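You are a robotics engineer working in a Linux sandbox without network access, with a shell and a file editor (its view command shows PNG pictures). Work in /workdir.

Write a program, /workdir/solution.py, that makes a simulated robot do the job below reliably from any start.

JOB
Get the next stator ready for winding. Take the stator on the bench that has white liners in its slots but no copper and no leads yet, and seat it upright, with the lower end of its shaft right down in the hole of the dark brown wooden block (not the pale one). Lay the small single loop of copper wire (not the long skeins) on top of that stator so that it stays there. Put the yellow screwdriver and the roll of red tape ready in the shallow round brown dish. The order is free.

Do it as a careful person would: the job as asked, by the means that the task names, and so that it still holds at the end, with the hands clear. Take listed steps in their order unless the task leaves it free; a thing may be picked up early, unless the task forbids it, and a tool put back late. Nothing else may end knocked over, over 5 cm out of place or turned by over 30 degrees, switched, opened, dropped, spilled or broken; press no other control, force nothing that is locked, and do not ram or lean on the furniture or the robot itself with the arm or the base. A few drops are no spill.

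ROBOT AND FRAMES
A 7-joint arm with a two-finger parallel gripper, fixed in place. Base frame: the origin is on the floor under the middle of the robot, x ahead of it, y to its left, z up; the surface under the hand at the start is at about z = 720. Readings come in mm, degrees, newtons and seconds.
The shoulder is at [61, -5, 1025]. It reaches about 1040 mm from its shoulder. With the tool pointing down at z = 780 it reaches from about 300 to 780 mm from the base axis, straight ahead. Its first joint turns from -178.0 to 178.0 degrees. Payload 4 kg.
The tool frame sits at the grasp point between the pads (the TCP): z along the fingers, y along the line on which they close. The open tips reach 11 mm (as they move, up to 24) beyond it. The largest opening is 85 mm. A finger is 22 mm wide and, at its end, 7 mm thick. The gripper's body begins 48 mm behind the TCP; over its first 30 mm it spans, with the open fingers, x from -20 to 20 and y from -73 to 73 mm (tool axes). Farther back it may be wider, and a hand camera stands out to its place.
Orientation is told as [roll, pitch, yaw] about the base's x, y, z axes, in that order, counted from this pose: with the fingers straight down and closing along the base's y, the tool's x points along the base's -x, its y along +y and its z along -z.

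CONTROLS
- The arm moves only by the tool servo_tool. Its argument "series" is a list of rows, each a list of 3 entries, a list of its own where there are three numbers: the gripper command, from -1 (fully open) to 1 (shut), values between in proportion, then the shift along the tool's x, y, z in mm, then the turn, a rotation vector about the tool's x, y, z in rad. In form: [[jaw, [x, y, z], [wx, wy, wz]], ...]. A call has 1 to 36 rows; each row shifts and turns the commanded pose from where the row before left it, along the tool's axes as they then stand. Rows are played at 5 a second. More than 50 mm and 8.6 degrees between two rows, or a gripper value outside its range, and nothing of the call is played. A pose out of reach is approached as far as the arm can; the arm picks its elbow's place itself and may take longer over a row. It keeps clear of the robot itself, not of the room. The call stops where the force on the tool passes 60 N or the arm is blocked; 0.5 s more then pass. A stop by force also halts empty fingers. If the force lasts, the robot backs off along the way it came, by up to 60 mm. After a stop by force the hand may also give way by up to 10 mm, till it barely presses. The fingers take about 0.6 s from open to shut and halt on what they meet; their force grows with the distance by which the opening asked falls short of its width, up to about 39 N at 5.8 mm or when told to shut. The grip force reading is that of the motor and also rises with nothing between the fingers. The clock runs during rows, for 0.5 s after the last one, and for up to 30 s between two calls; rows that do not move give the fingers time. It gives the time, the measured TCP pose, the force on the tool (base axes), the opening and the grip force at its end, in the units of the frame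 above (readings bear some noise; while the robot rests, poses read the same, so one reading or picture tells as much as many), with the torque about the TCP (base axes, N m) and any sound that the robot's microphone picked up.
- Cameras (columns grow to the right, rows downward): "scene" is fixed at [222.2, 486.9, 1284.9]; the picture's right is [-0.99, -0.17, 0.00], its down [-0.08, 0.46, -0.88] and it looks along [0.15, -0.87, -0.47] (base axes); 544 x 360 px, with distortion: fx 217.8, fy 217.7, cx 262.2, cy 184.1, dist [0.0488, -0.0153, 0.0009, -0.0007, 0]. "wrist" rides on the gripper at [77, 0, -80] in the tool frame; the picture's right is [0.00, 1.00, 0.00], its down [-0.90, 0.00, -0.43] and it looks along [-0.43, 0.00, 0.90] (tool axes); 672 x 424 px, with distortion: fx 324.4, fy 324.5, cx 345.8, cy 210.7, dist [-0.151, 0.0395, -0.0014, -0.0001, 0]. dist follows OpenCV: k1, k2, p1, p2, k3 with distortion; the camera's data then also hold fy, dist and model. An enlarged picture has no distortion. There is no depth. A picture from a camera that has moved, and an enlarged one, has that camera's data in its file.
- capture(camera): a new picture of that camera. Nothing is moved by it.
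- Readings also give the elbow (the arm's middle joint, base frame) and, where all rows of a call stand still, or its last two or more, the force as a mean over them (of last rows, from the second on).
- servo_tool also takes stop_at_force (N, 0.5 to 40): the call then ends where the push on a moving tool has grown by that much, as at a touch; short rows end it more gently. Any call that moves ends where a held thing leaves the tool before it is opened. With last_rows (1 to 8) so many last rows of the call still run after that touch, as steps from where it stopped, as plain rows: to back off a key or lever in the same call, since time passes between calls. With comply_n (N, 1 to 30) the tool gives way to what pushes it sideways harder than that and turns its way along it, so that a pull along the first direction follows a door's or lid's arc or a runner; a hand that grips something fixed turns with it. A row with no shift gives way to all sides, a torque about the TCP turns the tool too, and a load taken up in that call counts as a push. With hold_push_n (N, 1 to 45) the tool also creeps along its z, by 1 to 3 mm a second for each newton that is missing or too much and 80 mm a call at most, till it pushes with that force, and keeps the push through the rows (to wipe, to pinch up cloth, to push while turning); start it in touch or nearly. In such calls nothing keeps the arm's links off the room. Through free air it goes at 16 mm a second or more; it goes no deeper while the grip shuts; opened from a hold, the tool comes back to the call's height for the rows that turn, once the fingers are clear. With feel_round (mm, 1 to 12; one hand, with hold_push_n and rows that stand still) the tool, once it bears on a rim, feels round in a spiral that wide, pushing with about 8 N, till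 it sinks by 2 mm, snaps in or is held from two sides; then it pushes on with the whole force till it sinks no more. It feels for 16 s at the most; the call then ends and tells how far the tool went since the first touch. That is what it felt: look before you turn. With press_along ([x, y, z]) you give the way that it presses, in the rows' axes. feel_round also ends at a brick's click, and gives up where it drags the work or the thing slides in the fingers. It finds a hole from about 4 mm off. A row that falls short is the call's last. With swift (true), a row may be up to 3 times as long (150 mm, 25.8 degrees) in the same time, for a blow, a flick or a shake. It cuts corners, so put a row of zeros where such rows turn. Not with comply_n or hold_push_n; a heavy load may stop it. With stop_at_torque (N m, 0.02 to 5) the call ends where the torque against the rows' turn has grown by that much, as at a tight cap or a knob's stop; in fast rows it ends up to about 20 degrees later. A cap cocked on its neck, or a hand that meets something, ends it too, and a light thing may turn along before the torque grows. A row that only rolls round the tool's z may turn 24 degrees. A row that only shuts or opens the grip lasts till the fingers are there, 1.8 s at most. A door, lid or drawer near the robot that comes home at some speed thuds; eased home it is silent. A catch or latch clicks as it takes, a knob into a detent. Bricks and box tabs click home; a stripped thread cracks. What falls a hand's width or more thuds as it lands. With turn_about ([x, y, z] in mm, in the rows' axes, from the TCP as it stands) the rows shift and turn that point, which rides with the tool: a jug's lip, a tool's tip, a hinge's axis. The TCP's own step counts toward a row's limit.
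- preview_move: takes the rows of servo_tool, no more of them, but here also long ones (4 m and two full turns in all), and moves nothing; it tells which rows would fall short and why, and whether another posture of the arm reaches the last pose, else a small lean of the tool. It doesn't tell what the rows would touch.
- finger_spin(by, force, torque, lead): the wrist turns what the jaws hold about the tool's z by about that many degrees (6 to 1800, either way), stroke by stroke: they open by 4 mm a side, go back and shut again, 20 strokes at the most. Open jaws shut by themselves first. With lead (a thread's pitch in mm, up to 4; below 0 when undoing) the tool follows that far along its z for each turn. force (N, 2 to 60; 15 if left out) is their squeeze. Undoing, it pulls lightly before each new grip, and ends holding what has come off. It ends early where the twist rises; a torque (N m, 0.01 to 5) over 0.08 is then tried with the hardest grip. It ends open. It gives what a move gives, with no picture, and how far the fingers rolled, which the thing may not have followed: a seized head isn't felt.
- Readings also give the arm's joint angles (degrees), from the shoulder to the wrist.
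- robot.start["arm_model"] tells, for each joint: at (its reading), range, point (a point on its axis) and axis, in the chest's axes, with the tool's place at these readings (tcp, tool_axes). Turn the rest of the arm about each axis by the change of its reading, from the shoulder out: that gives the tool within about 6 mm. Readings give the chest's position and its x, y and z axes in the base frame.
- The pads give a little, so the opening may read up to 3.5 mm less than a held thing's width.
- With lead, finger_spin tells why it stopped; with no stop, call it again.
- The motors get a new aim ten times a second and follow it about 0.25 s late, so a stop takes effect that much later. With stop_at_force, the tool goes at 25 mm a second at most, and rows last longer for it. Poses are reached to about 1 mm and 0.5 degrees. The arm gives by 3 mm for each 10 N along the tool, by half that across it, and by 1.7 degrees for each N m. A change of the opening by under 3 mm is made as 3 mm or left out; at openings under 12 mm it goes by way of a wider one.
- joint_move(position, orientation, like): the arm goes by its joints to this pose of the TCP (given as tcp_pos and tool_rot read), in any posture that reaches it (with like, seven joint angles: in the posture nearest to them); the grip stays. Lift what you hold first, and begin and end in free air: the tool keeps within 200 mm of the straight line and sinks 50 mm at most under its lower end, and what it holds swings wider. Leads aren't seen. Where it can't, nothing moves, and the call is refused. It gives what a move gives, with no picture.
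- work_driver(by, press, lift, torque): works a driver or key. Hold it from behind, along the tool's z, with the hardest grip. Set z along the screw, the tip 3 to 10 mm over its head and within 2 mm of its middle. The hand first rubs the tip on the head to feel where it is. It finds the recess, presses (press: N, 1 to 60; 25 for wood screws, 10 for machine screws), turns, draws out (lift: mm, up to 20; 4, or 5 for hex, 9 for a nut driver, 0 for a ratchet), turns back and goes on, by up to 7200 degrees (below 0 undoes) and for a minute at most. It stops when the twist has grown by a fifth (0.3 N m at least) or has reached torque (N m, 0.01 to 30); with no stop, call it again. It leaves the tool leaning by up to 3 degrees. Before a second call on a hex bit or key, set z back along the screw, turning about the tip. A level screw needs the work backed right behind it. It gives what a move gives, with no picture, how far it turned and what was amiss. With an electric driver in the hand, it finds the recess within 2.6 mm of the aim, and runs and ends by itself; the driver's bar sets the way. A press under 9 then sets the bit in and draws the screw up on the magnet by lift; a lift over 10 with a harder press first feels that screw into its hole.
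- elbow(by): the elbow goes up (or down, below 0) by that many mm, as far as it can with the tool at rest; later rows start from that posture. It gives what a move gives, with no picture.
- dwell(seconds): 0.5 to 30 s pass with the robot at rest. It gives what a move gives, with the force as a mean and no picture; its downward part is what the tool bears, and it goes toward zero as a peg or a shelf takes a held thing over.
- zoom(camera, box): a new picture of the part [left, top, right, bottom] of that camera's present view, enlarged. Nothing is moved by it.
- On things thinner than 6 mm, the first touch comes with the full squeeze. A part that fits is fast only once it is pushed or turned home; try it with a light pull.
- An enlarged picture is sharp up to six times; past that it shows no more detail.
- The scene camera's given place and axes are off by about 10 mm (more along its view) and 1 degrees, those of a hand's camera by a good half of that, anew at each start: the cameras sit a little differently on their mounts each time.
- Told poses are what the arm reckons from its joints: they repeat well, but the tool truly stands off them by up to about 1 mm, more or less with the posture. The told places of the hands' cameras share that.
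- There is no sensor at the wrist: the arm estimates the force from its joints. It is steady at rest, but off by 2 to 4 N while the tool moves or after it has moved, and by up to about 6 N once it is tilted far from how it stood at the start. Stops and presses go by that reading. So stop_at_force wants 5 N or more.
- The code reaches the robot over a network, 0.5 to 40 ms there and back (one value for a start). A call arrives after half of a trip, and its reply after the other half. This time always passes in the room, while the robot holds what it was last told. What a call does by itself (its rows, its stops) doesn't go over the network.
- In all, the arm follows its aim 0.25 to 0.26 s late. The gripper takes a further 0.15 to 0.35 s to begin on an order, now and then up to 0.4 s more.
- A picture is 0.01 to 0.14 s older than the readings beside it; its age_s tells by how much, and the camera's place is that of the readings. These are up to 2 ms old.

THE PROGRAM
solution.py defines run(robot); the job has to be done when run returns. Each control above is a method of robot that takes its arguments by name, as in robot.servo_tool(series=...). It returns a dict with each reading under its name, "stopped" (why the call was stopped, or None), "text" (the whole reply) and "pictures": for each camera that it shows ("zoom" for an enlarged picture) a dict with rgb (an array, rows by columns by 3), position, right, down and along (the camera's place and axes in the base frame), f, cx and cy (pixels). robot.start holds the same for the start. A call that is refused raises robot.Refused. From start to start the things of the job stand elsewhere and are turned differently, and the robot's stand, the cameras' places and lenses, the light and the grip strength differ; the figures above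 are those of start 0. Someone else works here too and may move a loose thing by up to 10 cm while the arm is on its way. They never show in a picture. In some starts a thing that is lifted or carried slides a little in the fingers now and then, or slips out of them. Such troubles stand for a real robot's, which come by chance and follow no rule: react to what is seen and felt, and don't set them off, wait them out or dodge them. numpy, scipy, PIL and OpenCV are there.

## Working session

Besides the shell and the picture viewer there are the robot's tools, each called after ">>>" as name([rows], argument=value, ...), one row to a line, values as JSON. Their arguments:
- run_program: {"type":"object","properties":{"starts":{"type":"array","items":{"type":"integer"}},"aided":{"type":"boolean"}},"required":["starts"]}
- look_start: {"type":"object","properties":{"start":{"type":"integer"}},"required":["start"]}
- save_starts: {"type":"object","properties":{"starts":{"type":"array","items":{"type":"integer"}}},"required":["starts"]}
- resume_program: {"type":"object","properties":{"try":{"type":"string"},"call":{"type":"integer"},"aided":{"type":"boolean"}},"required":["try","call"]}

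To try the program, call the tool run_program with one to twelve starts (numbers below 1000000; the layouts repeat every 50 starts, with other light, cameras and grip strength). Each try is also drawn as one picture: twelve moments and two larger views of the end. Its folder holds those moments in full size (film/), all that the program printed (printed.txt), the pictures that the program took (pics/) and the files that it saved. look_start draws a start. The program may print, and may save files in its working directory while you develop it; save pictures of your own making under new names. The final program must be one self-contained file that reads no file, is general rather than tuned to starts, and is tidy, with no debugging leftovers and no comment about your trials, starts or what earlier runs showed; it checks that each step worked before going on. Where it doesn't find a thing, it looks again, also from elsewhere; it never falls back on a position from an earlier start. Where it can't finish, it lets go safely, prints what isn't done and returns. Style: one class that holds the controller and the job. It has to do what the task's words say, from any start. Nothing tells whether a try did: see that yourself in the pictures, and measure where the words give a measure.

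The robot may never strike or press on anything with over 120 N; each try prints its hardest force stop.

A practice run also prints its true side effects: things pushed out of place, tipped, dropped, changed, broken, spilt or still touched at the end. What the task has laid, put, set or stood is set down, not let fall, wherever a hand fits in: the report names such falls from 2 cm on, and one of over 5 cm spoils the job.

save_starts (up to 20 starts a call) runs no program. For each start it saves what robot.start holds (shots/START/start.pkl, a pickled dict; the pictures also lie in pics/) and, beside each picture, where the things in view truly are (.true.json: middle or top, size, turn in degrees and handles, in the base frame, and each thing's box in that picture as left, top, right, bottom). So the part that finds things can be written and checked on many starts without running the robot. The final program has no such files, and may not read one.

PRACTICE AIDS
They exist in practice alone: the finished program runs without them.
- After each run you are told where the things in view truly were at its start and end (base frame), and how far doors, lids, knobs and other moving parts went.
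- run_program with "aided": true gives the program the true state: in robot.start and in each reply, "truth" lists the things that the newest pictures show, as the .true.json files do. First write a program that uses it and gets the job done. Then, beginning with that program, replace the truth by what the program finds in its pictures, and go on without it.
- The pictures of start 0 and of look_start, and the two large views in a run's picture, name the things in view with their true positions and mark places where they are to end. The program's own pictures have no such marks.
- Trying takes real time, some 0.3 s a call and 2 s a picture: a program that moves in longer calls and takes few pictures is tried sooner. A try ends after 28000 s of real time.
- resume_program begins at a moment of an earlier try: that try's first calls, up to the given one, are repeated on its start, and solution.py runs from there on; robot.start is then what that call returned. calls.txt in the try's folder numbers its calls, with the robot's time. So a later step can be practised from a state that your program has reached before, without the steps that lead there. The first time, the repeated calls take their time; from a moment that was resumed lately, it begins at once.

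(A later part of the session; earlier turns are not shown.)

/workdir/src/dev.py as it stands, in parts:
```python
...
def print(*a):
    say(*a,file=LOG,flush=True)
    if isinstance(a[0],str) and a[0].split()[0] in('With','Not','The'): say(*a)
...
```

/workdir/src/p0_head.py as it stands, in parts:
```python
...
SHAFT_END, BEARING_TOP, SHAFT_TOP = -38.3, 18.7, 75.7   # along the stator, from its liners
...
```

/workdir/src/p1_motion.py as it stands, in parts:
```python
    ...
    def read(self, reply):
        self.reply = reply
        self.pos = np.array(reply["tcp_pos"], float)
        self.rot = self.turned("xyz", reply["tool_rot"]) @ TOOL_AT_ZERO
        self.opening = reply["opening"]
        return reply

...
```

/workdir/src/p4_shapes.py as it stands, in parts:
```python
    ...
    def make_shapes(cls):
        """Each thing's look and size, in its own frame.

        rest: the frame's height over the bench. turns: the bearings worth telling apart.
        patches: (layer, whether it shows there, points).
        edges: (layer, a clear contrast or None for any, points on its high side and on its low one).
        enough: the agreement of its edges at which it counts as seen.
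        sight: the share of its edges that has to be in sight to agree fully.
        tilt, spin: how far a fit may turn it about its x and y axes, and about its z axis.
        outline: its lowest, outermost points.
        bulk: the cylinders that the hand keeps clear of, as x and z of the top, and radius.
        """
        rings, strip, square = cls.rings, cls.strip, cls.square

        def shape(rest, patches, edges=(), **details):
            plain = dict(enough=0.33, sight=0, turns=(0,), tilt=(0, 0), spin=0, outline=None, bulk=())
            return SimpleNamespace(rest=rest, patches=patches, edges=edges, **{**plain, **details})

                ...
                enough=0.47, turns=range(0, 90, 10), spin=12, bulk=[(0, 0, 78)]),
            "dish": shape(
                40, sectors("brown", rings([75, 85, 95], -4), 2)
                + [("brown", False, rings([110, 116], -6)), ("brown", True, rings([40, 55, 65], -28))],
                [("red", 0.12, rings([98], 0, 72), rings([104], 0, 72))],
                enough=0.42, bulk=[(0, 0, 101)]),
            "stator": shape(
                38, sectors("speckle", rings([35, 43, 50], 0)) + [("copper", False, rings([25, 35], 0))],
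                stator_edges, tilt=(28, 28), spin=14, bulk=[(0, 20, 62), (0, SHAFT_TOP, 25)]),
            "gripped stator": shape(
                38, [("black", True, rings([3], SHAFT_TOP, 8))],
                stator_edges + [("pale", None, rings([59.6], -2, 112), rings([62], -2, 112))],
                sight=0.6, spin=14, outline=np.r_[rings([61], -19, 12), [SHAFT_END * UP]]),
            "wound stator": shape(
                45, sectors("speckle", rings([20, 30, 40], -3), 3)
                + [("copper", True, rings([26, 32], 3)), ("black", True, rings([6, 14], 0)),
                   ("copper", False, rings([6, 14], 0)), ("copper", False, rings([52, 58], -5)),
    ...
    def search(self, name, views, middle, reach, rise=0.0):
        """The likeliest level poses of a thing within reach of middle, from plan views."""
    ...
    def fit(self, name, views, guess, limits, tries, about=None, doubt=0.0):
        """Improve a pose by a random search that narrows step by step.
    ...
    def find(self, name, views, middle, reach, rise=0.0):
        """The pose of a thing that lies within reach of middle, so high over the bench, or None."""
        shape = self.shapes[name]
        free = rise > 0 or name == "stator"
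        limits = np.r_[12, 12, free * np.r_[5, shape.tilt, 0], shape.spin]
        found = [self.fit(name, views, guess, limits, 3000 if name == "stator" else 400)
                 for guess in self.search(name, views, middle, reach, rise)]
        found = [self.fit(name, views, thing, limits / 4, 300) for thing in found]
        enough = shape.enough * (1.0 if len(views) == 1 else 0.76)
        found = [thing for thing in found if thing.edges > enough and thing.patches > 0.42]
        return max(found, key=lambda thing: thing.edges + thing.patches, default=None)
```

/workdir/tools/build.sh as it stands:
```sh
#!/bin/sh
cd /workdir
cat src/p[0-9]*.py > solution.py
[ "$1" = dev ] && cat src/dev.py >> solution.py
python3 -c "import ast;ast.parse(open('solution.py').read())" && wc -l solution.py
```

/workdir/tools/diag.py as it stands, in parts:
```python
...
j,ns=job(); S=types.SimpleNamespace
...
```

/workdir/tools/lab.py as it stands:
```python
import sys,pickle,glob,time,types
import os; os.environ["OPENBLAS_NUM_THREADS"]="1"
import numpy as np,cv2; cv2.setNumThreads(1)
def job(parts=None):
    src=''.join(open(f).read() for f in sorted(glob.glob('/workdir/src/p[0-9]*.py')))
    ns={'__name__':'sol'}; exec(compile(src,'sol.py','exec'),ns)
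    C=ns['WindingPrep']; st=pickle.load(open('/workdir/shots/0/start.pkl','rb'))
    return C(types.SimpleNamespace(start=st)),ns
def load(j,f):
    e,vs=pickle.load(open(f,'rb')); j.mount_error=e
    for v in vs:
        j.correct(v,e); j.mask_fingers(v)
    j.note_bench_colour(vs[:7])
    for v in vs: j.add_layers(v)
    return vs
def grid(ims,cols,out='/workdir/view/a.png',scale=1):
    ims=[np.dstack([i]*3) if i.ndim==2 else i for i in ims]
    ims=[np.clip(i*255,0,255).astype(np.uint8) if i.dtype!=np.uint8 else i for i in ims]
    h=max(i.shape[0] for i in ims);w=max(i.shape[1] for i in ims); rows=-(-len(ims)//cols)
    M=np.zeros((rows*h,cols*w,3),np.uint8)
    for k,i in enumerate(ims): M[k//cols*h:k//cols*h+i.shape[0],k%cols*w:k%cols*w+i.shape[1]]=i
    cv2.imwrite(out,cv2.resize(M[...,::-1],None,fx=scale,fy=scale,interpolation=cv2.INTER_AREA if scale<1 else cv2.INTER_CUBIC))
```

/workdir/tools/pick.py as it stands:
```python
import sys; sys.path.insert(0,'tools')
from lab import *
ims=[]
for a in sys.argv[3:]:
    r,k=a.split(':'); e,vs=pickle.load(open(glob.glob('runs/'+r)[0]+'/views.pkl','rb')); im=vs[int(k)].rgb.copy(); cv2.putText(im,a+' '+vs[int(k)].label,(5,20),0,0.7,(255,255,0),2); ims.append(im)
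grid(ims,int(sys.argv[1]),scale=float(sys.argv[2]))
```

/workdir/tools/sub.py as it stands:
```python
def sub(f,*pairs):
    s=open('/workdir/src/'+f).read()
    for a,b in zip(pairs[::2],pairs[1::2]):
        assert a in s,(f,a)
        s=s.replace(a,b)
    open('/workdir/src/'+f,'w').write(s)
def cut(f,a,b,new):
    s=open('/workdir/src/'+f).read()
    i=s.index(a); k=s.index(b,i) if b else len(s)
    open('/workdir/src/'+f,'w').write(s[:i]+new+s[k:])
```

```bash
cd /workdir; (time python3 tools/fp.py '020_start3[0-4679]' stator 4) 2>&1 | tail -40
```

```text
    spool [(array([888., 150.]), 0.8), (array([862., 145.]), 0.63)]
    wound stator [(array([818., -78.]), 0.68), (array([1088., -330.]), 0.54)]
    spool [(array([885., 155.]), 0.87), (array([860., 148.]), 0.71)]
    wound stator [(array([818., -78.]), 0.66), (array([ 962., -670.]), 0.63)]
    spool [(array([885., 200.]), 0.87), (array([862., 188.]), 0.68)]
    wound stator [(array([820., -30.]), 0.68), (array([1078.,   88.]), 0.53)]
    spool [(array([885., 200.]), 0.87), (array([860., 205.]), 0.69)]
    wound stator [(array([818., -30.]), 0.66), (array([798., -15.]), 0.53)]
    spool [(array([888., 150.]), 0.86), (array([862., 148.]), 0.71)]
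    wound stator [(array([818., -75.]), 0.69), (array([1080., -315.]), 0.54)]
    spool [(array([888., 150.]), 0.86), (array([862., 145.]), 0.71)]
    wound stator [(array([818., -75.]), 0.66), (array([798., -60.]), 0.54)]
    spool [(array([888., 152.]), 0.86), (array([912., 150.]), 0.71)]
    wound stator [(array([818., -78.]), 0.66), (array([ 972., -682.]), 0.61)]
    spool [(array([885., 152.]), 0.86), (array([860., 145.]), 0.7)]
    wound stator [(array([815., -75.]), 0.68), (array([1090., -330.]), 0.58)]
stator 8 e [0.44 0.45 0.47 0.49] p [0.91 0.92 0.94 0.94]

real	1m48.588s
user	1m45.796s
sys	0m1.580s
```

```bash
cd /workdir; python3 tools/pick.py 2 1 020_start31:26 020_start31:27 020_start31:33 020_start31:35; grep -n "NOTE stator\|CONFIRM\|LOOK\|With" runs/020_start31/log.txt | sed -n 30,100p
```

```text
175:  #113 LOOK 23 seat_stator
184:  #118 LOOK 24 hover
190:  #120 LOOK 25 seat_stator
196:With the stator: the shaft doesn't go into the hole.
207:  #132 LOOK 26 overlook
208:NOTE stator False
210:  #134 LOOK 27 overlook
211:NOTE stator False
214:  #137 LOOK 28 look_over_bench
217:  #140 LOOK 29 look_over_bench
219:  #142 LOOK 30 look_over_bench
221:  #144 LOOK 31 look_over_bench
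224:  #147 LOOK 32 look_over_bench
225:NOTE stator False
226:NOTE stator False
227:NOTE stator False
228:NOTE stator False
229:NOTE stator False
230:NOTE stator (array([761. ,  79.4, 762. ]), 'yaw -6 tilt 14.0 p0.58 e0.50')
232:  #149 LOOK 33 overlook
233:NOTE stator (array([761.6,  79.4, 763.5]), 'yaw -6 tilt 13.7 p0.57 e0.35')
234:CONFIRM stator False 
237:  #152 LOOK 34 overlook
238:NOTE stator False
240:  #154 LOOK 35 overlook
241:NOTE stator False
244:  #157 LOOK 36 look_over_bench
246:  #159 LOOK 37 look_over_bench
248:  #161 LOOK 38 look_over_bench
250:  #163 LOOK 39 look_over_bench
252:  #165 LOOK 40 look_over_bench
253:NOTE stator (array([760.9,  78.7, 760.7]), 'yaw -6 tilt 14.0 p0.65 e0.36')
255:  #167 LOOK 41 overlook
256:NOTE stator (array([761.2,  78.6, 761. ]), 'yaw -6 tilt 13.8 p0.60 e0.39')
259:  #170 LOOK 42 hover
260:NOTE stator (array([760.6,  78.7, 760.1]), 'yaw -6 tilt 14.6 p0.47 e0.52')
272:  #180 LOOK 43 hover
278:  #182 LOOK 44 seat_stator
292:  #192 LOOK 45 overlook
293:NOTE stator (array([430.8,  81.3, 786.4]), 'yaw -13 tilt 0.3 p0.75 e0.38')
294:CONFIRM stator True 
298:  #196 LOOK 46 hover
307:  #203 LOOK 47 squeeze_loop
312:  #206 LOOK 48 hover
314:NOTE stator (array([430.2,  81.3, 785.2]), 'yaw -13 tilt 0.1 p0.64 e0.46')
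324:  #214 LOOK 49 overlook
325:NOTE stator (array([430.1,  81.3, 784.9]), 'yaw 13 tilt 0.1 p0.82 e0.38')
326:CONFIRM loop True [14.4  3.2  4.9 19.7 21.1  4.9]
329:  #217 LOOK 50 overlook
332:CONFIRM tape True 
334:  #219 LOOK 51 overlook
337:CONFIRM screwdriver True 
341:  #223 LOOK 52 overlook
342:NOTE stator (array([430.5,  81. , 786.1]), 'yaw -13 tilt 0.2 p0.80 e0.36')
343:CONFIRM stator True 
346:  #226 LOOK 53 overlook
347:NOTE stator (array([430.4,  81.3, 785.2]), 'yaw 13 tilt 0.2 p0.81 e0.36')
348:CONFIRM loop True [15.8  3.2  5.1 20.  21.9  3.3]
```

View /workdir/view/a.png

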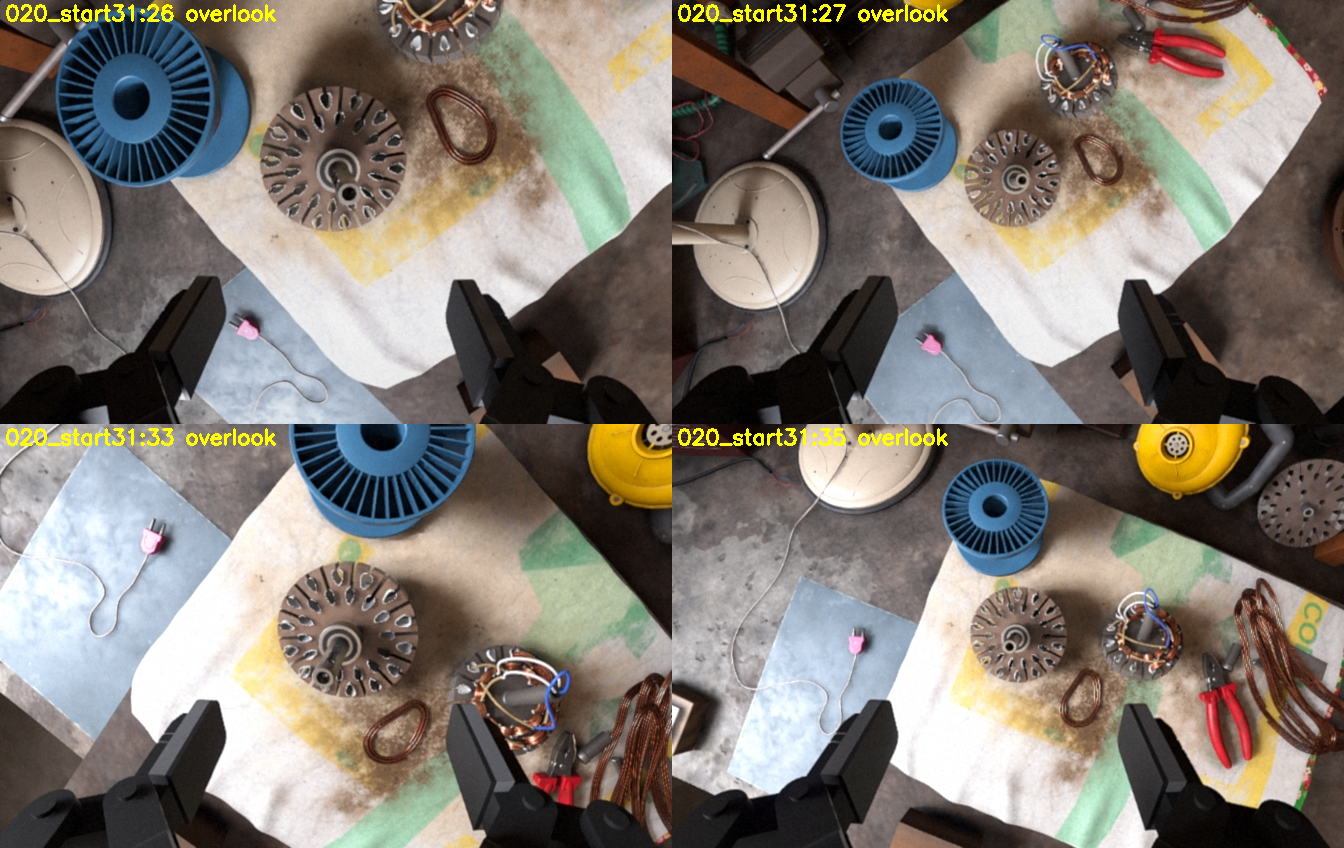

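```bash
cd /workdir; cat > /tmp/f1.py <<'E'
import sys; sys.path.insert(0,'/workdir/tools')
from diag import *
vs=load(j,'/workdir/runs/020_start31/views.pkl')
for k in (26,27,33,34,35,41,42,45,48,49,52,53):
    v=vs[k]; j.held=None; c=np.array(v.truth['lined stator']['centre'],float)
    out=[]
    for _ in range(3):
        sh=j.shapes['stator']; rise=25*(k>=45); lim=np.r_[12,12,5,28,28,0,14]
        F=[j.fit('stator',[v],g,lim,3000) for g in j.search('stator',[v],c,130,rise)]
        F=[j.fit('stator',[v],f,lim/4,300) for f in F]
        f=max(F,key=lambda f:f.edges,default=None)
        out.append(f and '%s t%.0f p%.2f e%.2f'%((f.place+18.7*f.rot[:,2]-c).round(),np.degrees(np.arccos(f.rot[2,2])),f.patches,f.edges))
    print(k,v.truth['lined stator']['tilt'],out)
E
python3 /tmp/f1.py
```

```text
26 14 ['[-1.  2. -5.] t14 p0.63 e0.31', '[-1.  1.  3.] t14 p0.63 e0.46', '[-1.  1.  3.] t14 p0.63 e0.46']
27 14 ['[-1.  1.  1.] t14 p0.66 e0.38', '[-1.  1.  0.] t14 p0.66 e0.38', '[-1.  1.  2.] t14 p0.66 e0.38']
33 14 ['[-0.  1.  2.] t14 p0.69 e0.45', '[-0.  1.  2.] t14 p0.69 e0.45', '[-0.  1.  2.] t14 p0.69 e0.45']
34 14 ['[10.  7. -2.] t28 p0.60 e0.18', '[-0.  1.  2.] t14 p0.65 e0.42', '[-0.  1.  2.] t14 p0.65 e0.42']
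35 14 ['[  9. -16.  -6.] t31 p0.68 e0.16', '[  8. -15.  -2.] t30 p0.67 e0.16', '[  9. -15.  -8.] t31 p0.69 e0.16']
41 14 ['[-0.  1.  2.] t14 p0.73 e0.48', '[-0.  1.  3.] t14 p0.73 e0.48', '[-0.  1.  3.] t14 p0.73 e0.48']
42 14 ['[-2.  1.  2.] t15 p0.58 e0.62', '[-1.  1.  1.] t15 p0.58 e0.62', '[-1.  1.  1.] t15 p0.58 e0.62']
45 0 ['[ 3. -3. -1.] t5 p0.82 e0.23', '[1. 0. 2.] t0 p0.81 e0.46', '[1. 0. 2.] t0 p0.81 e0.46']
48 0 ['[0. 0. 2.] t0 p0.72 e0.55', '[0. 0. 2.] t0 p0.72 e0.55', '[0. 0. 2.] t0 p0.72 e0.55']
49 0 ['[-0.  0.  2.] t0 p0.84 e0.46', '[-0.  0.  2.] t0 p0.84 e0.46', '[-0.  0.  2.] t0 p0.84 e0.46']
52 0 ['[0. 0. 2.] t0 p0.83 e0.44', '[0. 0. 2.] t0 p0.83 e0.44', '[0. 0. 2.] t0 p0.83 e0.44']
53 0 ['[0. 0. 1.] t0 p0.84 e0.43', '[0. 0. 3.] t0 p0.84 e0.43', '[0. 0. 2.] t0 p0.84 e0.43']
```

```bash
cd /workdir; python3 - <<'E'
import sys; sys.path.insert(0,'/workdir/tools')
from sub import *
s=open('src/p4_shapes.py').read()
i=s.index('        found = [self.fit(name, views, guess, limits, 3000 if')
s=s[:i]+'''        enough = shape.enough * (1.0 if len(views) == 1 else 0.76)
        guesses = self.search(name, views, middle, reach, rise)
        for _ in range(2):
            found = [self.fit(name, views, guess, limits, shape.tries) for guess in guesses]
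            found = [self.fit(name, views, thing, limits / 4, 300) for thing in found]
            found = [thing for thing in found if thing.edges > enough and thing.patches > 0.42]
            if found:
                return max(found, key=lambda thing: thing.edges + thing.patches)
        return None
'''
open('src/p4_shapes.py','w').write(s)
sub('p4_shapes.py','''plain = dict(enough=0.33, sight=0, turns=(0,), tilt=(0, 0), spin=0, outline=None, bulk=())''','''plain = dict(enough=0.33, sight=0, turns=(0,), tilt=(0, 0), spin=0, tries=400,
                         outline=None, bulk=())''',
'''stator_edges, tilt=(28, 28), spin=14, bulk=[(0, 20, 62), (0, SHAFT_TOP, 25)]),''','''stator_edges, tilt=(28, 28), spin=14, tries=3000,
                bulk=[(0, 20, 62), (0, SHAFT_TOP, 25)]),''',
'''        outline: its lowest''','''        tries: how many poses a fit tries at first.
        outline: its lowest''')
E
tools/build.sh dev; cat tools/sm
```

```text
1067 solution.py
#!/bin/sh
# short summary of runs
for d in /workdir/runs/$1*; do echo "== $(basename $d)"; /workdir/tools/lg $(basename $d) | grep -a "half-wound\|joint\|^With\|^Not\|^The\|False\|LOWER\|HOLD\|CONFIRM loop\|left the\|blocked\|passed\|Trace" | sed 's/ q \[[^]]*\]//; s/^HOLD \([a-z]*\) \[[^]]*\]/H \1/; s/CONFIRM/C/; s/LOWER/L/; s/moved/m/; s/turned/t/' | cut -c1-110 | tr '\n' ';'; echo; done
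```

>>> run_program(starts=[28,35,31,33,50,51], aided=true)

```text
start 28: the program ran to its end; ended at 247 s after 116 calls; force stops 0; side effects: none; picture: runs/021_start28/film.png
truly, at the start (base frame, mm): taped screwdriver middle [706.0, -168.0, 729.0], turned 21.0 degrees; ceiling fan cover middle [354.0, -134.0, 740.0], turned 3.0 degrees; insulating tape middle [477.0, -591.0, 729.0], turned -65.0 degrees; lined stator middle [909.0, 33.0, 776.0], turned -81.0 degrees; dark varnishing stand bore top [430.0, 80.0, 744.0], turned -90.0 degrees; small copper coil middle [714.0, -34.0, 723.0]; dark varnishing stand middle [430.0, 80.0, 742.0], turned -90.0 degrees
truly, at the end (base frame, mm): taped screwdriver middle [378.0, -124.0, 751.0], turned 42.0 degrees; ceiling fan cover middle [354.0, -134.0, 740.0], turned 3.0 degrees; insulating tape middle [353.0, -88.0, 736.0], turned -65.0 degrees; lined stator middle [431.0, 80.0, 802.0], turned 39.0 degrees; small copper coil middle [434.0, 83.0, 791.0]; stator bearing middle [431.0, 80.0, 799.0], turned to 0.0 degrees (shut 0.0, open 360.0); dark varnishing stand middle [430.0, 80.0, 742.0], turned -90.0 degrees; tool drawer middle [410.0, -101.0, 586.0], slid to 0.0 (shut 0.0, open 320.0); woven sack middle [757.0, -93.0, 721.0], its own corners [[539.0, 196.0, 721.0], [558.0, -380.0, 722.0], [982.0, -398.0, 721.0], [995.0, 216.0, 721.0]], 100% lying open; flowered oilcloth middle [762.0, -107.0, 720.0], its own corners [[550.0, 186.0, 720.0], [566.0, -407.0, 720.0], [978.0, -413.0, 720.0], [985.0, 194.0, 720.0]], 100% lying open
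truly, parts that move: pliers handle turns from 0 (shut) to 32 (open) degrees: -0 at the start, -0 to -0 on the way, 0 at the end; stator bearing turns from 0 (shut) to 360 (open) degrees: 0 at the start, 0 to 0 on the way, 0 at the end; tape drawer slides from 0 (shut) to 320 (open) mm: 0 at the start, 0 to 0 on the way, 0 at the end; tool drawer slides from 0 (shut) to 320 (open) mm: 0 at the start, 0 to 0 on the way, 0 at the end
The job is done.

start 35: the program ran to its end; ended at 238 s after 116 calls; force stops 0; side effects: none; picture: runs/021_start35/film.png
truly, at the start (base frame, mm): taped screwdriver middle [706.0, -168.0, 729.0], turned 21.0 degrees; ceiling fan cover middle [345.0, -361.0, 740.0], turned 84.0 degrees; insulating tape middle [404.0, -580.0, 729.0], turned -153.0 degrees; lined stator middle [909.0, 34.0, 776.0], turned -81.0 degrees; dark varnishing stand bore top [430.0, 80.0, 744.0], turned -90.0 degrees; small copper coil middle [714.0, -33.0, 723.0]
truly, at the end (base frame, mm): taped screwdriver middle [373.0, -367.0, 751.0], turned 11.0 degrees; ceiling fan cover middle [345.0, -361.0, 740.0], turned 84.0 degrees; insulating tape middle [357.0, -319.0, 735.0], turned -150.0 degrees; lined stator middle [431.0, 79.0, 802.0], turned 39.0 degrees; small copper coil middle [433.0, 82.0, 796.0]; stator bearing middle [431.0, 79.0, 799.0], turned to -0.1 degrees (shut 0.0, open 360.0); dark varnishing stand middle [430.0, 80.0, 742.0], turned -90.0 degrees; tool drawer middle [410.0, -101.0, 586.0], slid to 0.0 (shut 0.0, open 320.0); woven sack middle [757.0, -93.0, 721.0], its own corners [[541.0, 195.0, 721.0], [558.0, -380.0, 722.0], [982.0, -396.0, 721.0], [995.0, 214.0, 721.0]], 100% lying open; flowered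 oilcloth middle [761.0, -107.0, 720.0], its own corners [[550.0, 186.0, 720.0], [566.0, -407.0, 720.0], [978.0, -412.0, 720.0], [985.0, 191.0, 720.0]], 100% lying open
truly, parts that move: pliers handle turns from 0 (shut) to 32 (open) degrees: -0 at the start, -0 to -0 on the way, -0 at the end; stator bearing turns from 0 (shut) to 360 (open) degrees: 0 at the start, -0.1 to 0 on the way, -0.1 at the end; tape drawer slides from 0 (shut) to 320 (open) mm: 0 at the start, 0 to 0 on the way, 0 at the end; parts drawer slides from 0 (shut) to 320 (open) mm: 0 at the start, 0 to 0 on the way, 0 at the end; tool drawer slides from 0 (shut) to 320 (open) mm: 0 at the start, 0 to 0 on the way, 0 at the end
The job is done.

start 31: the program ran to its end; ended at 270 s after 133 calls; force stops 0; side effects: none; picture: runs/021_start31/film.png
truly, at the start (base frame, mm): taped screwdriver middle [706.0, -168.0, 729.0], turned 21.0 degrees; ceiling fan cover middle [360.0, -295.0, 740.0], turned -134.0 degrees; insulating tape middle [473.0, -588.0, 729.0], turned 39.0 degrees; lined stator middle [909.0, 34.0, 776.0], turned -81.0 degrees; dark varnishing stand bore top [430.0, 80.0, 744.0], turned -90.0 degrees; small copper coil middle [714.0, -33.0, 723.0]; dark varnishing stand middle [430.0, 80.0, 742.0], turned -90.0 degrees
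truly, at the end (base frame, mm): taped screwdriver middle [380.0, -273.0, 751.0], turned 15.0 degrees; ceiling fan cover middle [360.0, -295.0, 740.0], turned -134.0 degrees; insulating tape middle [393.0, -329.0, 737.0], turned 41.0 degrees; lined stator middle [430.0, 80.0, 802.0], turned 39.0 degrees; dark varnishing stand bore top [430.0, 80.0, 744.0], turned -90.0 degrees; small copper coil middle [434.0, 85.0, 791.0]; stator bearing middle [430.0, 80.0, 799.0], turned to 0.0 degrees (shut 0.0, open 360.0); dark varnishing stand middle [430.0, 80.0, 742.0], turned -90.0 degrees; tool drawer middle [410.0, -101.0, 586.0], slid to 0.0 (shut 0.0, open 320.0); woven sack middle [757.0, -93.0, 721.0], its own corners [[541.0, 195.0, 721.0], [558.0, -380.0, 722.0], [982.0, -397.0, 721.0], [995.0, 215.0, 721.0]], 100% lying open; stator lead middle [831.0, -35.0, 810.0]; stator lead middle [837.0, -31.0, 808.0]; flowered oilcloth middle [761.0, -107.0, 720.0], its own corners [[550.0, 186.0, 720.0], [566.0, -407.0, 720.0], [978.0, -412.0, 720.0], [985.0, 193.0, 720.0]], 100% lying open
truly, parts that move: pliers handle turns from 0 (shut) to 32 (open) degrees: -0 at the start, -0 to -0 on the way, 0 at the end; stator bearing turns from 0 (shut) to 360 (open) degrees: 0 at the start, 0 to 0 on the way, 0 at the end; tape drawer slides from 0 (shut) to 320 (open) mm: 0 at the start, 0 to 0 on the way, 0 at the end; parts drawer slides from 0 (shut) to 320 (open) mm: 0 at the start, 0 to 0 on the way, 0 at the end; tool drawer slides from 0 (shut) to 320 (open) mm: 0 at the start, 0 to 0 on the way, 0 at the end
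With the tape: the fingers missed the tape.
The job is done.

start 33: the program ran to its end; ended at 350 s after 169 calls; force stops 0; side effects: stand dark was pushed out of place; picture: runs/021_start33/film.png
truly, at the start (base frame, mm): taped screwdriver middle [706.0, -118.0, 729.0], turned 21.0 degrees; ceiling fan cover middle [324.0, -143.0, 740.0], turned 99.0 degrees; insulating tape middle [361.0, -376.0, 729.0], turned -171.0 degrees; lined stator middle [909.0, 83.0, 776.0], turned -81.0 degrees; dark varnishing stand bore top [430.0, 130.0, 744.0], turned -90.0 degrees; small copper coil middle [714.0, 16.0, 723.0]; dark varnishing stand middle [430.0, 130.0, 742.0], turned -90.0 degrees; stator lead middle [827.0, -13.0, 825.0]; stator lead middle [831.0, 14.0, 810.0]; stator lead middle [837.0, 19.0, 808.0]; woven sack middle [757.0, -43.0, 721.0], its own corners [[537.0, 246.0, 721.0], [558.0, -331.0, 722.0], [982.0, -348.0, 721.0], [995.0, 266.0, 721.0]], 100% lying open; flowered oilcloth middle [761.0, -57.0, 720.0], its own corners [[549.0, 236.0, 720.0], [566.0, -357.0, 720.0], [978.0, -363.0, 720.0], [985.0, 244.0, 720.0]], 100% lying open; half-wound stator middle [820.0, -18.0, 778.0], turned -91.0 degrees
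truly, at the end (base frame, mm): taped screwdriver middle [354.0, -142.0, 751.0], turned 34.0 degrees; ceiling fan cover middle [324.0, -143.0, 740.0], turned 99.0 degrees; insulating tape middle [335.0, -97.0, 737.0], turned -172.0 degrees; lined stator middle [311.0, 173.0, 802.0], turned 19.0 degrees; dark varnishing stand bore top [311.0, 171.0, 744.0], turned -89.0 degrees; small copper coil middle [309.0, 176.0, 794.0]; stator bearing middle [311.0, 173.0, 799.0], turned to -0.0 degrees (shut 0.0, open 360.0); dark varnishing stand middle [311.0, 171.0, 742.0], turned -89.0 degrees; tool drawer middle [410.0, -51.0, 586.0], slid to 0.0 (shut 0.0, open 320.0)
truly, parts that move: pliers handle turns from 0 (shut) to 32 (open) degrees: -0 at the start, -0 to -0 on the way, 0 at the end; stator bearing turns from 0 (shut) to 360 (open) degrees: 0 at the start, 0 to 0 on the way, -0 at the end; tape drawer slides from 0 (shut) to 320 (open) mm: 0 at the start, 0 to 0 on the way, 0 at the end; tool drawer slides from 0 (shut) to 320 (open) mm: 0 at the start, 0 to 0 on the way, 0 at the end
With the stator: the stator is not seen where it was held.
The job is done.

start 50: the program ran to its end; ended at 238 s after 115 calls; force stops 0; side effects: none; picture: runs/021_start50/film.png
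truly, at the start (base frame, mm): taped screwdriver middle [706.0, -168.0, 729.0], turned 21.0 degrees; ceiling fan cover middle [399.0, -105.0, 740.0], turned 8.0 degrees; insulating tape middle [373.0, -572.0, 729.0], turned 67.0 degrees; lined stator middle [909.0, 33.0, 776.0], turned -81.0 degrees; dark varnishing stand bore top [430.0, 80.0, 744.0], turned -90.0 degrees; small copper coil middle [714.0, -34.0, 723.0]
truly, at the end (base frame, mm): taped screwdriver middle [428.0, -108.0, 751.0], turned 30.0 degrees; ceiling fan cover middle [399.0, -105.0, 740.0], turned 8.0 degrees; insulating tape middle [412.0, -60.0, 737.0], turned 68.0 degrees; lined stator middle [431.0, 79.0, 802.0], turned 39.0 degrees; dark varnishing stand bore top [430.0, 80.0, 744.0], turned -90.0 degrees; small copper coil middle [433.0, 79.0, 794.0]; stator bearing middle [431.0, 79.0, 799.0], turned to 0.3 degrees (shut 0.0, open 360.0); dark varnishing stand middle [430.0, 80.0, 742.0], turned -90.0 degrees; tool drawer middle [410.0, -101.0, 586.0], slid to 0.0 (shut 0.0, open 320.0); woven sack middle [757.0, -93.0, 721.0], its own corners [[539.0, 195.0, 721.0], [558.0, -380.0, 722.0], [982.0, -397.0, 721.0], [995.0, 214.0, 721.0]], 100% lying open; stator lead middle [827.0, -63.0, 825.0]; flowered oilcloth middle [761.0, -107.0, 720.0], its own corners [[550.0, 185.0, 720.0], [566.0, -407.0, 720.0], [978.0, -412.0, 720.0], [985.0, 192.0, 720.0]], 100% lying open
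truly, parts that move: pliers handle turns from 0 (shut) to 32 (open) degrees: -0 at the start, -0 to -0 on the way, 0 at the end; stator bearing turns from 0 (shut) to 360 (open) degrees: 0 at the start, 0 to 0.3 on the way, 0.3 at the end; tool drawer slides from 0 (shut) to 320 (open) mm: 0 at the start, 0 to 0 on the way, 0 at the end
The job is done.

start 51: the program ran to its end; ended at 240 s after 113 calls; force stops 0; side effects: none; picture: runs/021_start51/film.png
truly, at the start (base frame, mm): taped screwdriver middle [706.0, -168.0, 729.0], turned 21.0 degrees; ceiling fan cover middle [307.0, -127.0, 740.0], turned 30.0 degrees; insulating tape middle [357.0, -460.0, 729.0], turned 96.0 degrees; lined stator middle [909.0, 33.0, 776.0], turned -81.0 degrees; dark varnishing stand bore top [430.0, 80.0, 744.0], turned -90.0 degrees; small copper coil middle [714.0, -34.0, 723.0]; dark varnishing stand middle [430.0, 80.0, 742.0], turned -90.0 degrees
truly, at the end (base frame, mm): taped screwdriver middle [275.0, -115.0, 752.0], turned -165.0 degrees; ceiling fan cover middle [307.0, -127.0, 740.0], turned 30.0 degrees; insulating tape middle [294.0, -172.0, 736.0], turned 96.0 degrees; lined stator middle [431.0, 80.0, 802.0], turned 39.0 degrees; small copper coil middle [435.0, 81.0, 796.0]; stator bearing middle [431.0, 80.0, 799.0], turned to -0.0 degrees (shut 0.0, open 360.0); dark varnishing stand middle [430.0, 80.0, 742.0], turned -90.0 degrees; tool drawer middle [410.0, -101.0, 586.0], slid to 0.0 (shut 0.0, open 320.0); woven sack middle [757.0, -93.0, 721.0], its own corners [[539.0, 196.0, 721.0], [558.0, -380.0, 722.0], [982.0, -397.0, 721.0], [995.0, 215.0, 721.0]], 100% lying open; stator lead middle [837.0,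 -31.0, 808.0]; flowered oilcloth middle [761.0, -107.0, 720.0], its own corners [[550.0, 185.0, 720.0], [566.0, -407.0, 720.0], [978.0, -412.0, 720.0], [985.0, 192.0, 720.0]], 100% lying open
truly, parts that move: pliers handle turns from 0 (shut) to 32 (open) degrees: -0 at the start, -0 to -0 on the way, 0 at the end; stator bearing turns from 0 (shut) to 360 (open) degrees: 0 at the start, 0 to 0.1 on the way, -0 at the end; tape drawer slides from 0 (shut) to 320 (open) mm: 0 at the start, 0 to 0 on the way, 0 at the end; tool drawer slides from 0 (shut) to 320 (open) mm: 0 at the start, 0 to 0 on the way, 0 at the end
The job is done.
```

```bash
cd /workdir; tools/sm 021; grep -n "truth\|With\|HOLD\|NOTE block\|NOTE stator" runs/021_start33/log.txt | cut -c1-170
```

```text
== 021_start28
H tape m [1 -0.3 -2.2] t [-0.3 -0.7 0.7] e0.75 p0.90;L 2.1;H screwdriver m [4.1 1.2 -2.2] t [0.6 -5 -0.3] e0.45 p0.84;L 3.2;H stator m [1.5 0.5 6.9] t [-0.9 8.2 0.3] e0.48 p0.87;H stator m [-0.3 -0.6 -0] t [0.1 0.1 0] e0.38 p0.87;L 2.0;H loop m [1.4 0.3 -1.1] t [-0.2 0.1 -1.6] e0.60 p0.86;H loop m [0.4 -0.4 -1.5] t [-0.3 0.3 -1.9] e0.63 p0.86;L 0.7;C loop True [21.7 17.5 18.6 7.8 0.4 19.7];C loop True [19 15.8 19.3 7.8 0 23.2];The job is done.;
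== 021_start31
With the tape: the fingers missed the tape.;NOTE tape False;C tape False ;H tape m [1.7 -0.7 -1.6] t [0.4 -3.1 -1.7] e0.63 p0.59;L 3.3;H screwdriver m [1.4 0.5 -0.2] t [0.2 -5.5 -0.1] e0.35 p0.82;L 0.2;H stator m [1.4 0.3 1] t [-1.1 0 0.9] e0.39 p0.87;H stator m [-0.1 0.4 0.2] t [-0.1 0.2 -0] e0.29 p0.87;L 3.8;H loop m [1.8 0.8 1.6] t [0.1 -1.4 -1.1] e0.53 p0.78;H loop m [0.3 -0.5 -0.4] t [0.5 0.6 -0.9] e0.58 p0.81;L -0.8;C loop True [7.4 10.4 18.4 2.9 8.9 16.5];C loop True [7.2 9.5 16.9 2.5 4.9 18.6];The job is done.;
== 021_start33
H tape m [0.2 -0.1 -0.6] t [-0.1 -0.9 -0.2] e0.72 p0.88;L 1.8;H screwdriver m [-0 1.8 3] t [-1.8 -7.4 2.9] e0.41 p0.76;L -0.7;H stator m [-4 0.2 -2.6] t [1.2 0.3 -3.3] e0.21 p0.87;H stator m [0 -2.2 -0.3] t [-1.3 -0.2 2.7] e0.15 p0.87;L 26.2;H stator m [-0.4 -2.4 -3.3] t [10.4 -3 -3.9] e0.18 p0.87;H stator m [-0.6 0.6 -1] t [0.5 -0.4 -0.5] e0.18 p0.76;H stator m [0 0 0] t [0 0 0] e0.12 p0.76;With the stator: the stator is not seen where it was held.;C stator False ;NOTE stator False; #110 joint t=222 [519.6 -100.1 1030] [-0 -0 -180] op 85.3 F [-1.8 1.1 0.9] ;H stator m [0.4 -0.8 0.4] t [-0.1 0.1 0.2] e0.32 p0.87;H stator m [0.1 0.6 0.1] t [0 0.1 -0.2] e0.37 p0.87;H stator m [0.1 -0.4 0.2] t [0.1 -0.1 -0] e0.29 p0.87;L 2.2; #136 joint t=280 [519.6 -99.6 1030.3] [0 0 180] op 85.0 F [-2.6 0 -1] ;H loop m [1.5 0 1.3] t [0.2 -1.1 -1.2] e0.57 p0.85;H loop m [1.8 0 -3] t [0.7 2.1 -1.6] e0.43 p0.58;L 0.5;C loop True [10.2 9.8 5.9 15.2 23.4 3.6];C loop True [9.6 10.1 6.3 13.6 24.3 3.5];The job is done.;
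== 021_start35
H tape m [1.5 -0.2 -1.2] t [-0.5 -1.1 1.4] e0.70 p0.84;L 3.4;H screwdriver m [0.2 0.4 0.9] t [0.4 -6.2 -0.2] e0.46 p0.82;L 0.4;H stator m [0.2 -0 1.6] t [-1.3 1.2 0.5] e0.44 p0.87;H stator m [-0 -0 -0] t [0 -0 0] e0.34 p0.87;L 1.5;H loop m [0.6 0.2 1.1] t [-1.2 -0.6 -1.3] e0.61 p0.86;H loop m [0.1 0.3 -0.1] t [0.5 0.5 -0.4] e0.61 p0.79;L 1.3;C loop True [8.9 7.3 15.4 4.5 13.3 15.7];C loop True [5.1 6.1 12.8 1.5 9.8 19];The job is done.;
== 021_start50
H tape m [0.9 0.1 -2.2] t [0.1 -1.2 1.2] e0.73 p0.88;L 2.9;H screwdriver m [0.4 -0.1 1] t [1.6 -5.6 0.8] e0.30 p0.80;L -1.6;H stator m [2.2 -0.2 3.4] t [-1.8 3.8 0.7] e0.40 p0.87;H stator m [-3.4 0.5 3.5] t [1.1 1.3 -0.7] e0.31 p0.87;L 1.9;H loop m [1.2 0.3 -0.5] t [0.3 1.4 0.8] e0.47 p0.82;H loop m [1.2 -0.5 -2.2] t [0.6 0.8 -2.6] e0.60 p0.81;L -0.0;C loop True [4.4 9.4 22.5 3.7 10.1 23];C loop True [4.6 7.5 19.5 2.3 2.2 20.7];The job is done.;
== 021_start51
H tape m [1.3 -0.3 -1.1] t [-0.1 -0.2 -0.6] e0.72 p0.88;L 2.3;H screwdriver m [-7.2 -0.4 9.1] t [0.6 -22.4 0.6] e0.53 p0.87;L 1.2;H stator m [2.5 -0.6 7.5] t [-1.2 10.3 -0.1] e0.52 p0.86;H stator m [0.2 -0.1 0.2] t [0.3 0.1 0.2] e0.44 p0.87;L 1.4;H loop m [3.3 0.1 -1.5] t [-1.9 1.6 -0.5] e0.54 p0.82;H loop m [1.4 -0.1 -1.5] t [-0.1 0.5 0.7] e0.58 p0.76;L 0.5;C loop True [16.1 14.8 22.2 14.3 7.3 27.9];C loop True [13 12.4 17.7 11.6 0.2 33.7];The job is done.;
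16:NOTE block (array([429.7, 129.4, 765. ]), 'yaw 0 tilt 0.0 p0.95 e0.73')
19:NOTE stator (array([905.5,  88.7, 757.7]), 'yaw -1 tilt 19.2 p0.95 e0.49')
34:      truth insulating tape [340.0, -95.0, 806.0] -171.0 0
36:HOLD tape [ 0.4 -0.1  5.2] moved [ 0.2 -0.1 -0.6] turned [-0.1 -0.9 -0.2] e0.72 p0.88
45:      truth insulating tape [335.0, -97.0, 737.0] -172.0 6
52:      truth thick copper skein [852.0, -281.0, 725.0] None None
53:      truth thin copper skein [872.0, -282.0, 725.0] None None
63:      truth taped screwdriver [352.0, -148.0, 822.0] 30.0 30
65:HOLD screwdriver [ 0.2  1.8 21.9] moved [-0.   1.8  3. ] turned [-1.8 -7.4  2.9] e0.41 p0.76
74:      truth taped screwdriver [354.0, -142.0, 751.0] 34.0 32
83:NOTE stator (array([905. ,  88.4, 759.8]), 'yaw -2 tilt 18.6 p0.84 e0.68')
87:NOTE stator (array([905.3,  88.8, 759.6]), 'yaw -1 tilt 18.4 p0.74 e0.65')
107:      truth lined stator [551.0, 53.0, 806.0] 42.0 5
108:      truth stator bearing [551.0, 54.0, 803.0] None None
109:      truth thick copper skein [834.0, -256.0, 724.0] None None
111:HOLD stator [-45.3   0.2  21. ] moved [-4.   0.2 -2.6] turned [ 1.2  0.3 -3.3] e0.21 p0.87
112:NOTE block (array([429.6, 129.6, 765. ]), 'yaw 0 tilt 0.0 p0.82 e0.61')
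114:      truth lined stator [432.0, 141.0, 802.0] 43.0 0
115:      truth stator bearing [432.0, 141.0, 799.0] None None
116:      truth dark varnishing stand [370.0, 158.0, 742.0] -94.0 0
118:HOLD stator [-45.3  -2.   20.7] moved [ 0.  -2.2 -0.3] turned [-1.3 -0.2  2.7] e0.15 p0.87
125:      truth lined stator [552.0, 54.0, 817.0] 43.0 1
126:      truth stator bearing [552.0, 54.0, 814.0] None None
128:HOLD stator [-45.7  -4.4  17.4] moved [-0.4 -2.4 -3.3] turned [10.4 -3.  -3.9] e0.18 p0.87
129:NOTE block (array([369.6, 157.6, 765. ]), 'yaw -4 tilt 0.0 p0.82 e0.63')
131:      truth lined stator [507.0, 107.0, 817.0] 53.0 2
132:      truth stator bearing [507.0, 107.0, 814.0] None None
134:HOLD stator [-46.3  -3.8  16.4] moved [-0.6  0.6 -1. ] turned [ 0.5 -0.4 -0.5] e0.18 p0.76
135:NOTE block (array([370. , 157.1, 765. ]), 'yaw -5 tilt 0.0 p0.85 e0.63')
137:      truth lined stator [373.0, 173.0, 810.0] 53.0 3
138:      truth stator bearing [373.0, 173.0, 807.0] None None
139:      truth dark varnishing stand [312.0, 171.0, 742.0] -89.0 0
141:HOLD stator [-46.3  -3.8  16.4] moved [0. 0. 0.] turned [0. 0. 0.] e0.12 p0.76
142:With the stator: the stator is not seen where it was held.
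152:      truth lined stator [756.0, 131.0, 776.0] -81.0 19
153:      truth stator bearing [757.0, 131.0, 773.0] None None
155:NOTE stator (array([761.6, 131.5, 760.9]), 'yaw -3 tilt 19.0 p0.62 e0.45')
160:NOTE stator (array([761.5, 131.3, 760.6]), 'yaw -3 tilt 19.3 p0.63 e0.41')
164:NOTE stator False
171:NOTE stator (array([761.2, 131.1, 760.1]), 'yaw -3 tilt 19.1 p0.69 e0.39')
174:NOTE stator (array([760.9, 131.1, 759.7]), 'yaw -3 tilt 19.8 p0.45 e0.60')
184:      truth lined stator [509.0, 107.0, 842.0] 10.0 0
185:      truth stator bearing [509.0, 107.0, 839.0] None None
187:HOLD stator [-40.5  -0.8  23.7] moved [ 0.4 -0.8  0.4] turned [-0.1  0.1  0.2] e0.32 p0.87
188:NOTE block (array([310.1, 170.8, 765. ]), 'yaw 1 tilt 0.0 p0.86 e0.73')
190:      truth lined stator [456.0, 145.0, 843.0] 20.0 0
191:      truth stator bearing [456.0, 145.0, 840.0] None None
193:HOLD stator [-40.3  -0.1  23.8] moved [0.1 0.6 0.1] turned [ 0.   0.1 -0.2] e0.37 p0.87
194:NOTE block (array([310.7, 171.3, 765. ]), 'yaw 1 tilt 0.0 p0.87 e0.66')
196:      truth lined stator [311.0, 172.0, 836.0] 20.0 1
197:      truth stator bearing [311.0, 172.0, 833.0] None None
199:HOLD stator [-40.3  -0.6  24. ] moved [ 0.1 -0.4  0.2] turned [ 0.1 -0.1 -0. ] e0.29 p0.87
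210:      truth lined stator [311.0, 173.0, 802.0] 19.0 0
211:      truth stator bearing [311.0, 173.0, 799.0] None None
213:NOTE stator (array([310.4, 173.3, 785.5]), 'yaw -6 tilt 0.3 p0.75 e0.48')
225:      truth small copper coil [711.0, 16.0, 790.0] None None
227:HOLD loop [-1.5  0.  22. ] moved [1.5 0.  1.3] turned [ 0.2 -1.1 -1.2] e0.57 p0.85
229:      truth small copper coil [319.0, 211.0, 900.0] None None
231:HOLD loop [ 0.3  0.1 19.1] moved [ 1.8  0.  -3. ] turned [ 0.7  2.1 -1.6] e0.43 p0.58
232:NOTE stator (array([310.3, 172.9, 785.2]), 'yaw -6 tilt 0.0 p0.63 e0.54')
241:      truth small copper coil [309.0, 176.0, 794.0] None None
243:NOTE stator (array([309.8, 173. , 786.7]), 'yaw -6 tilt 0.4 p0.80 e0.43')
260:NOTE stator (array([309.9, 172.8, 786.1]), 'yaw -6 tilt 0.4 p0.80 e0.44')
264:NOTE stator (array([310. , 173. , 784.8]), 'yaw -6 tilt 0.4 p0.80 e0.42')
```

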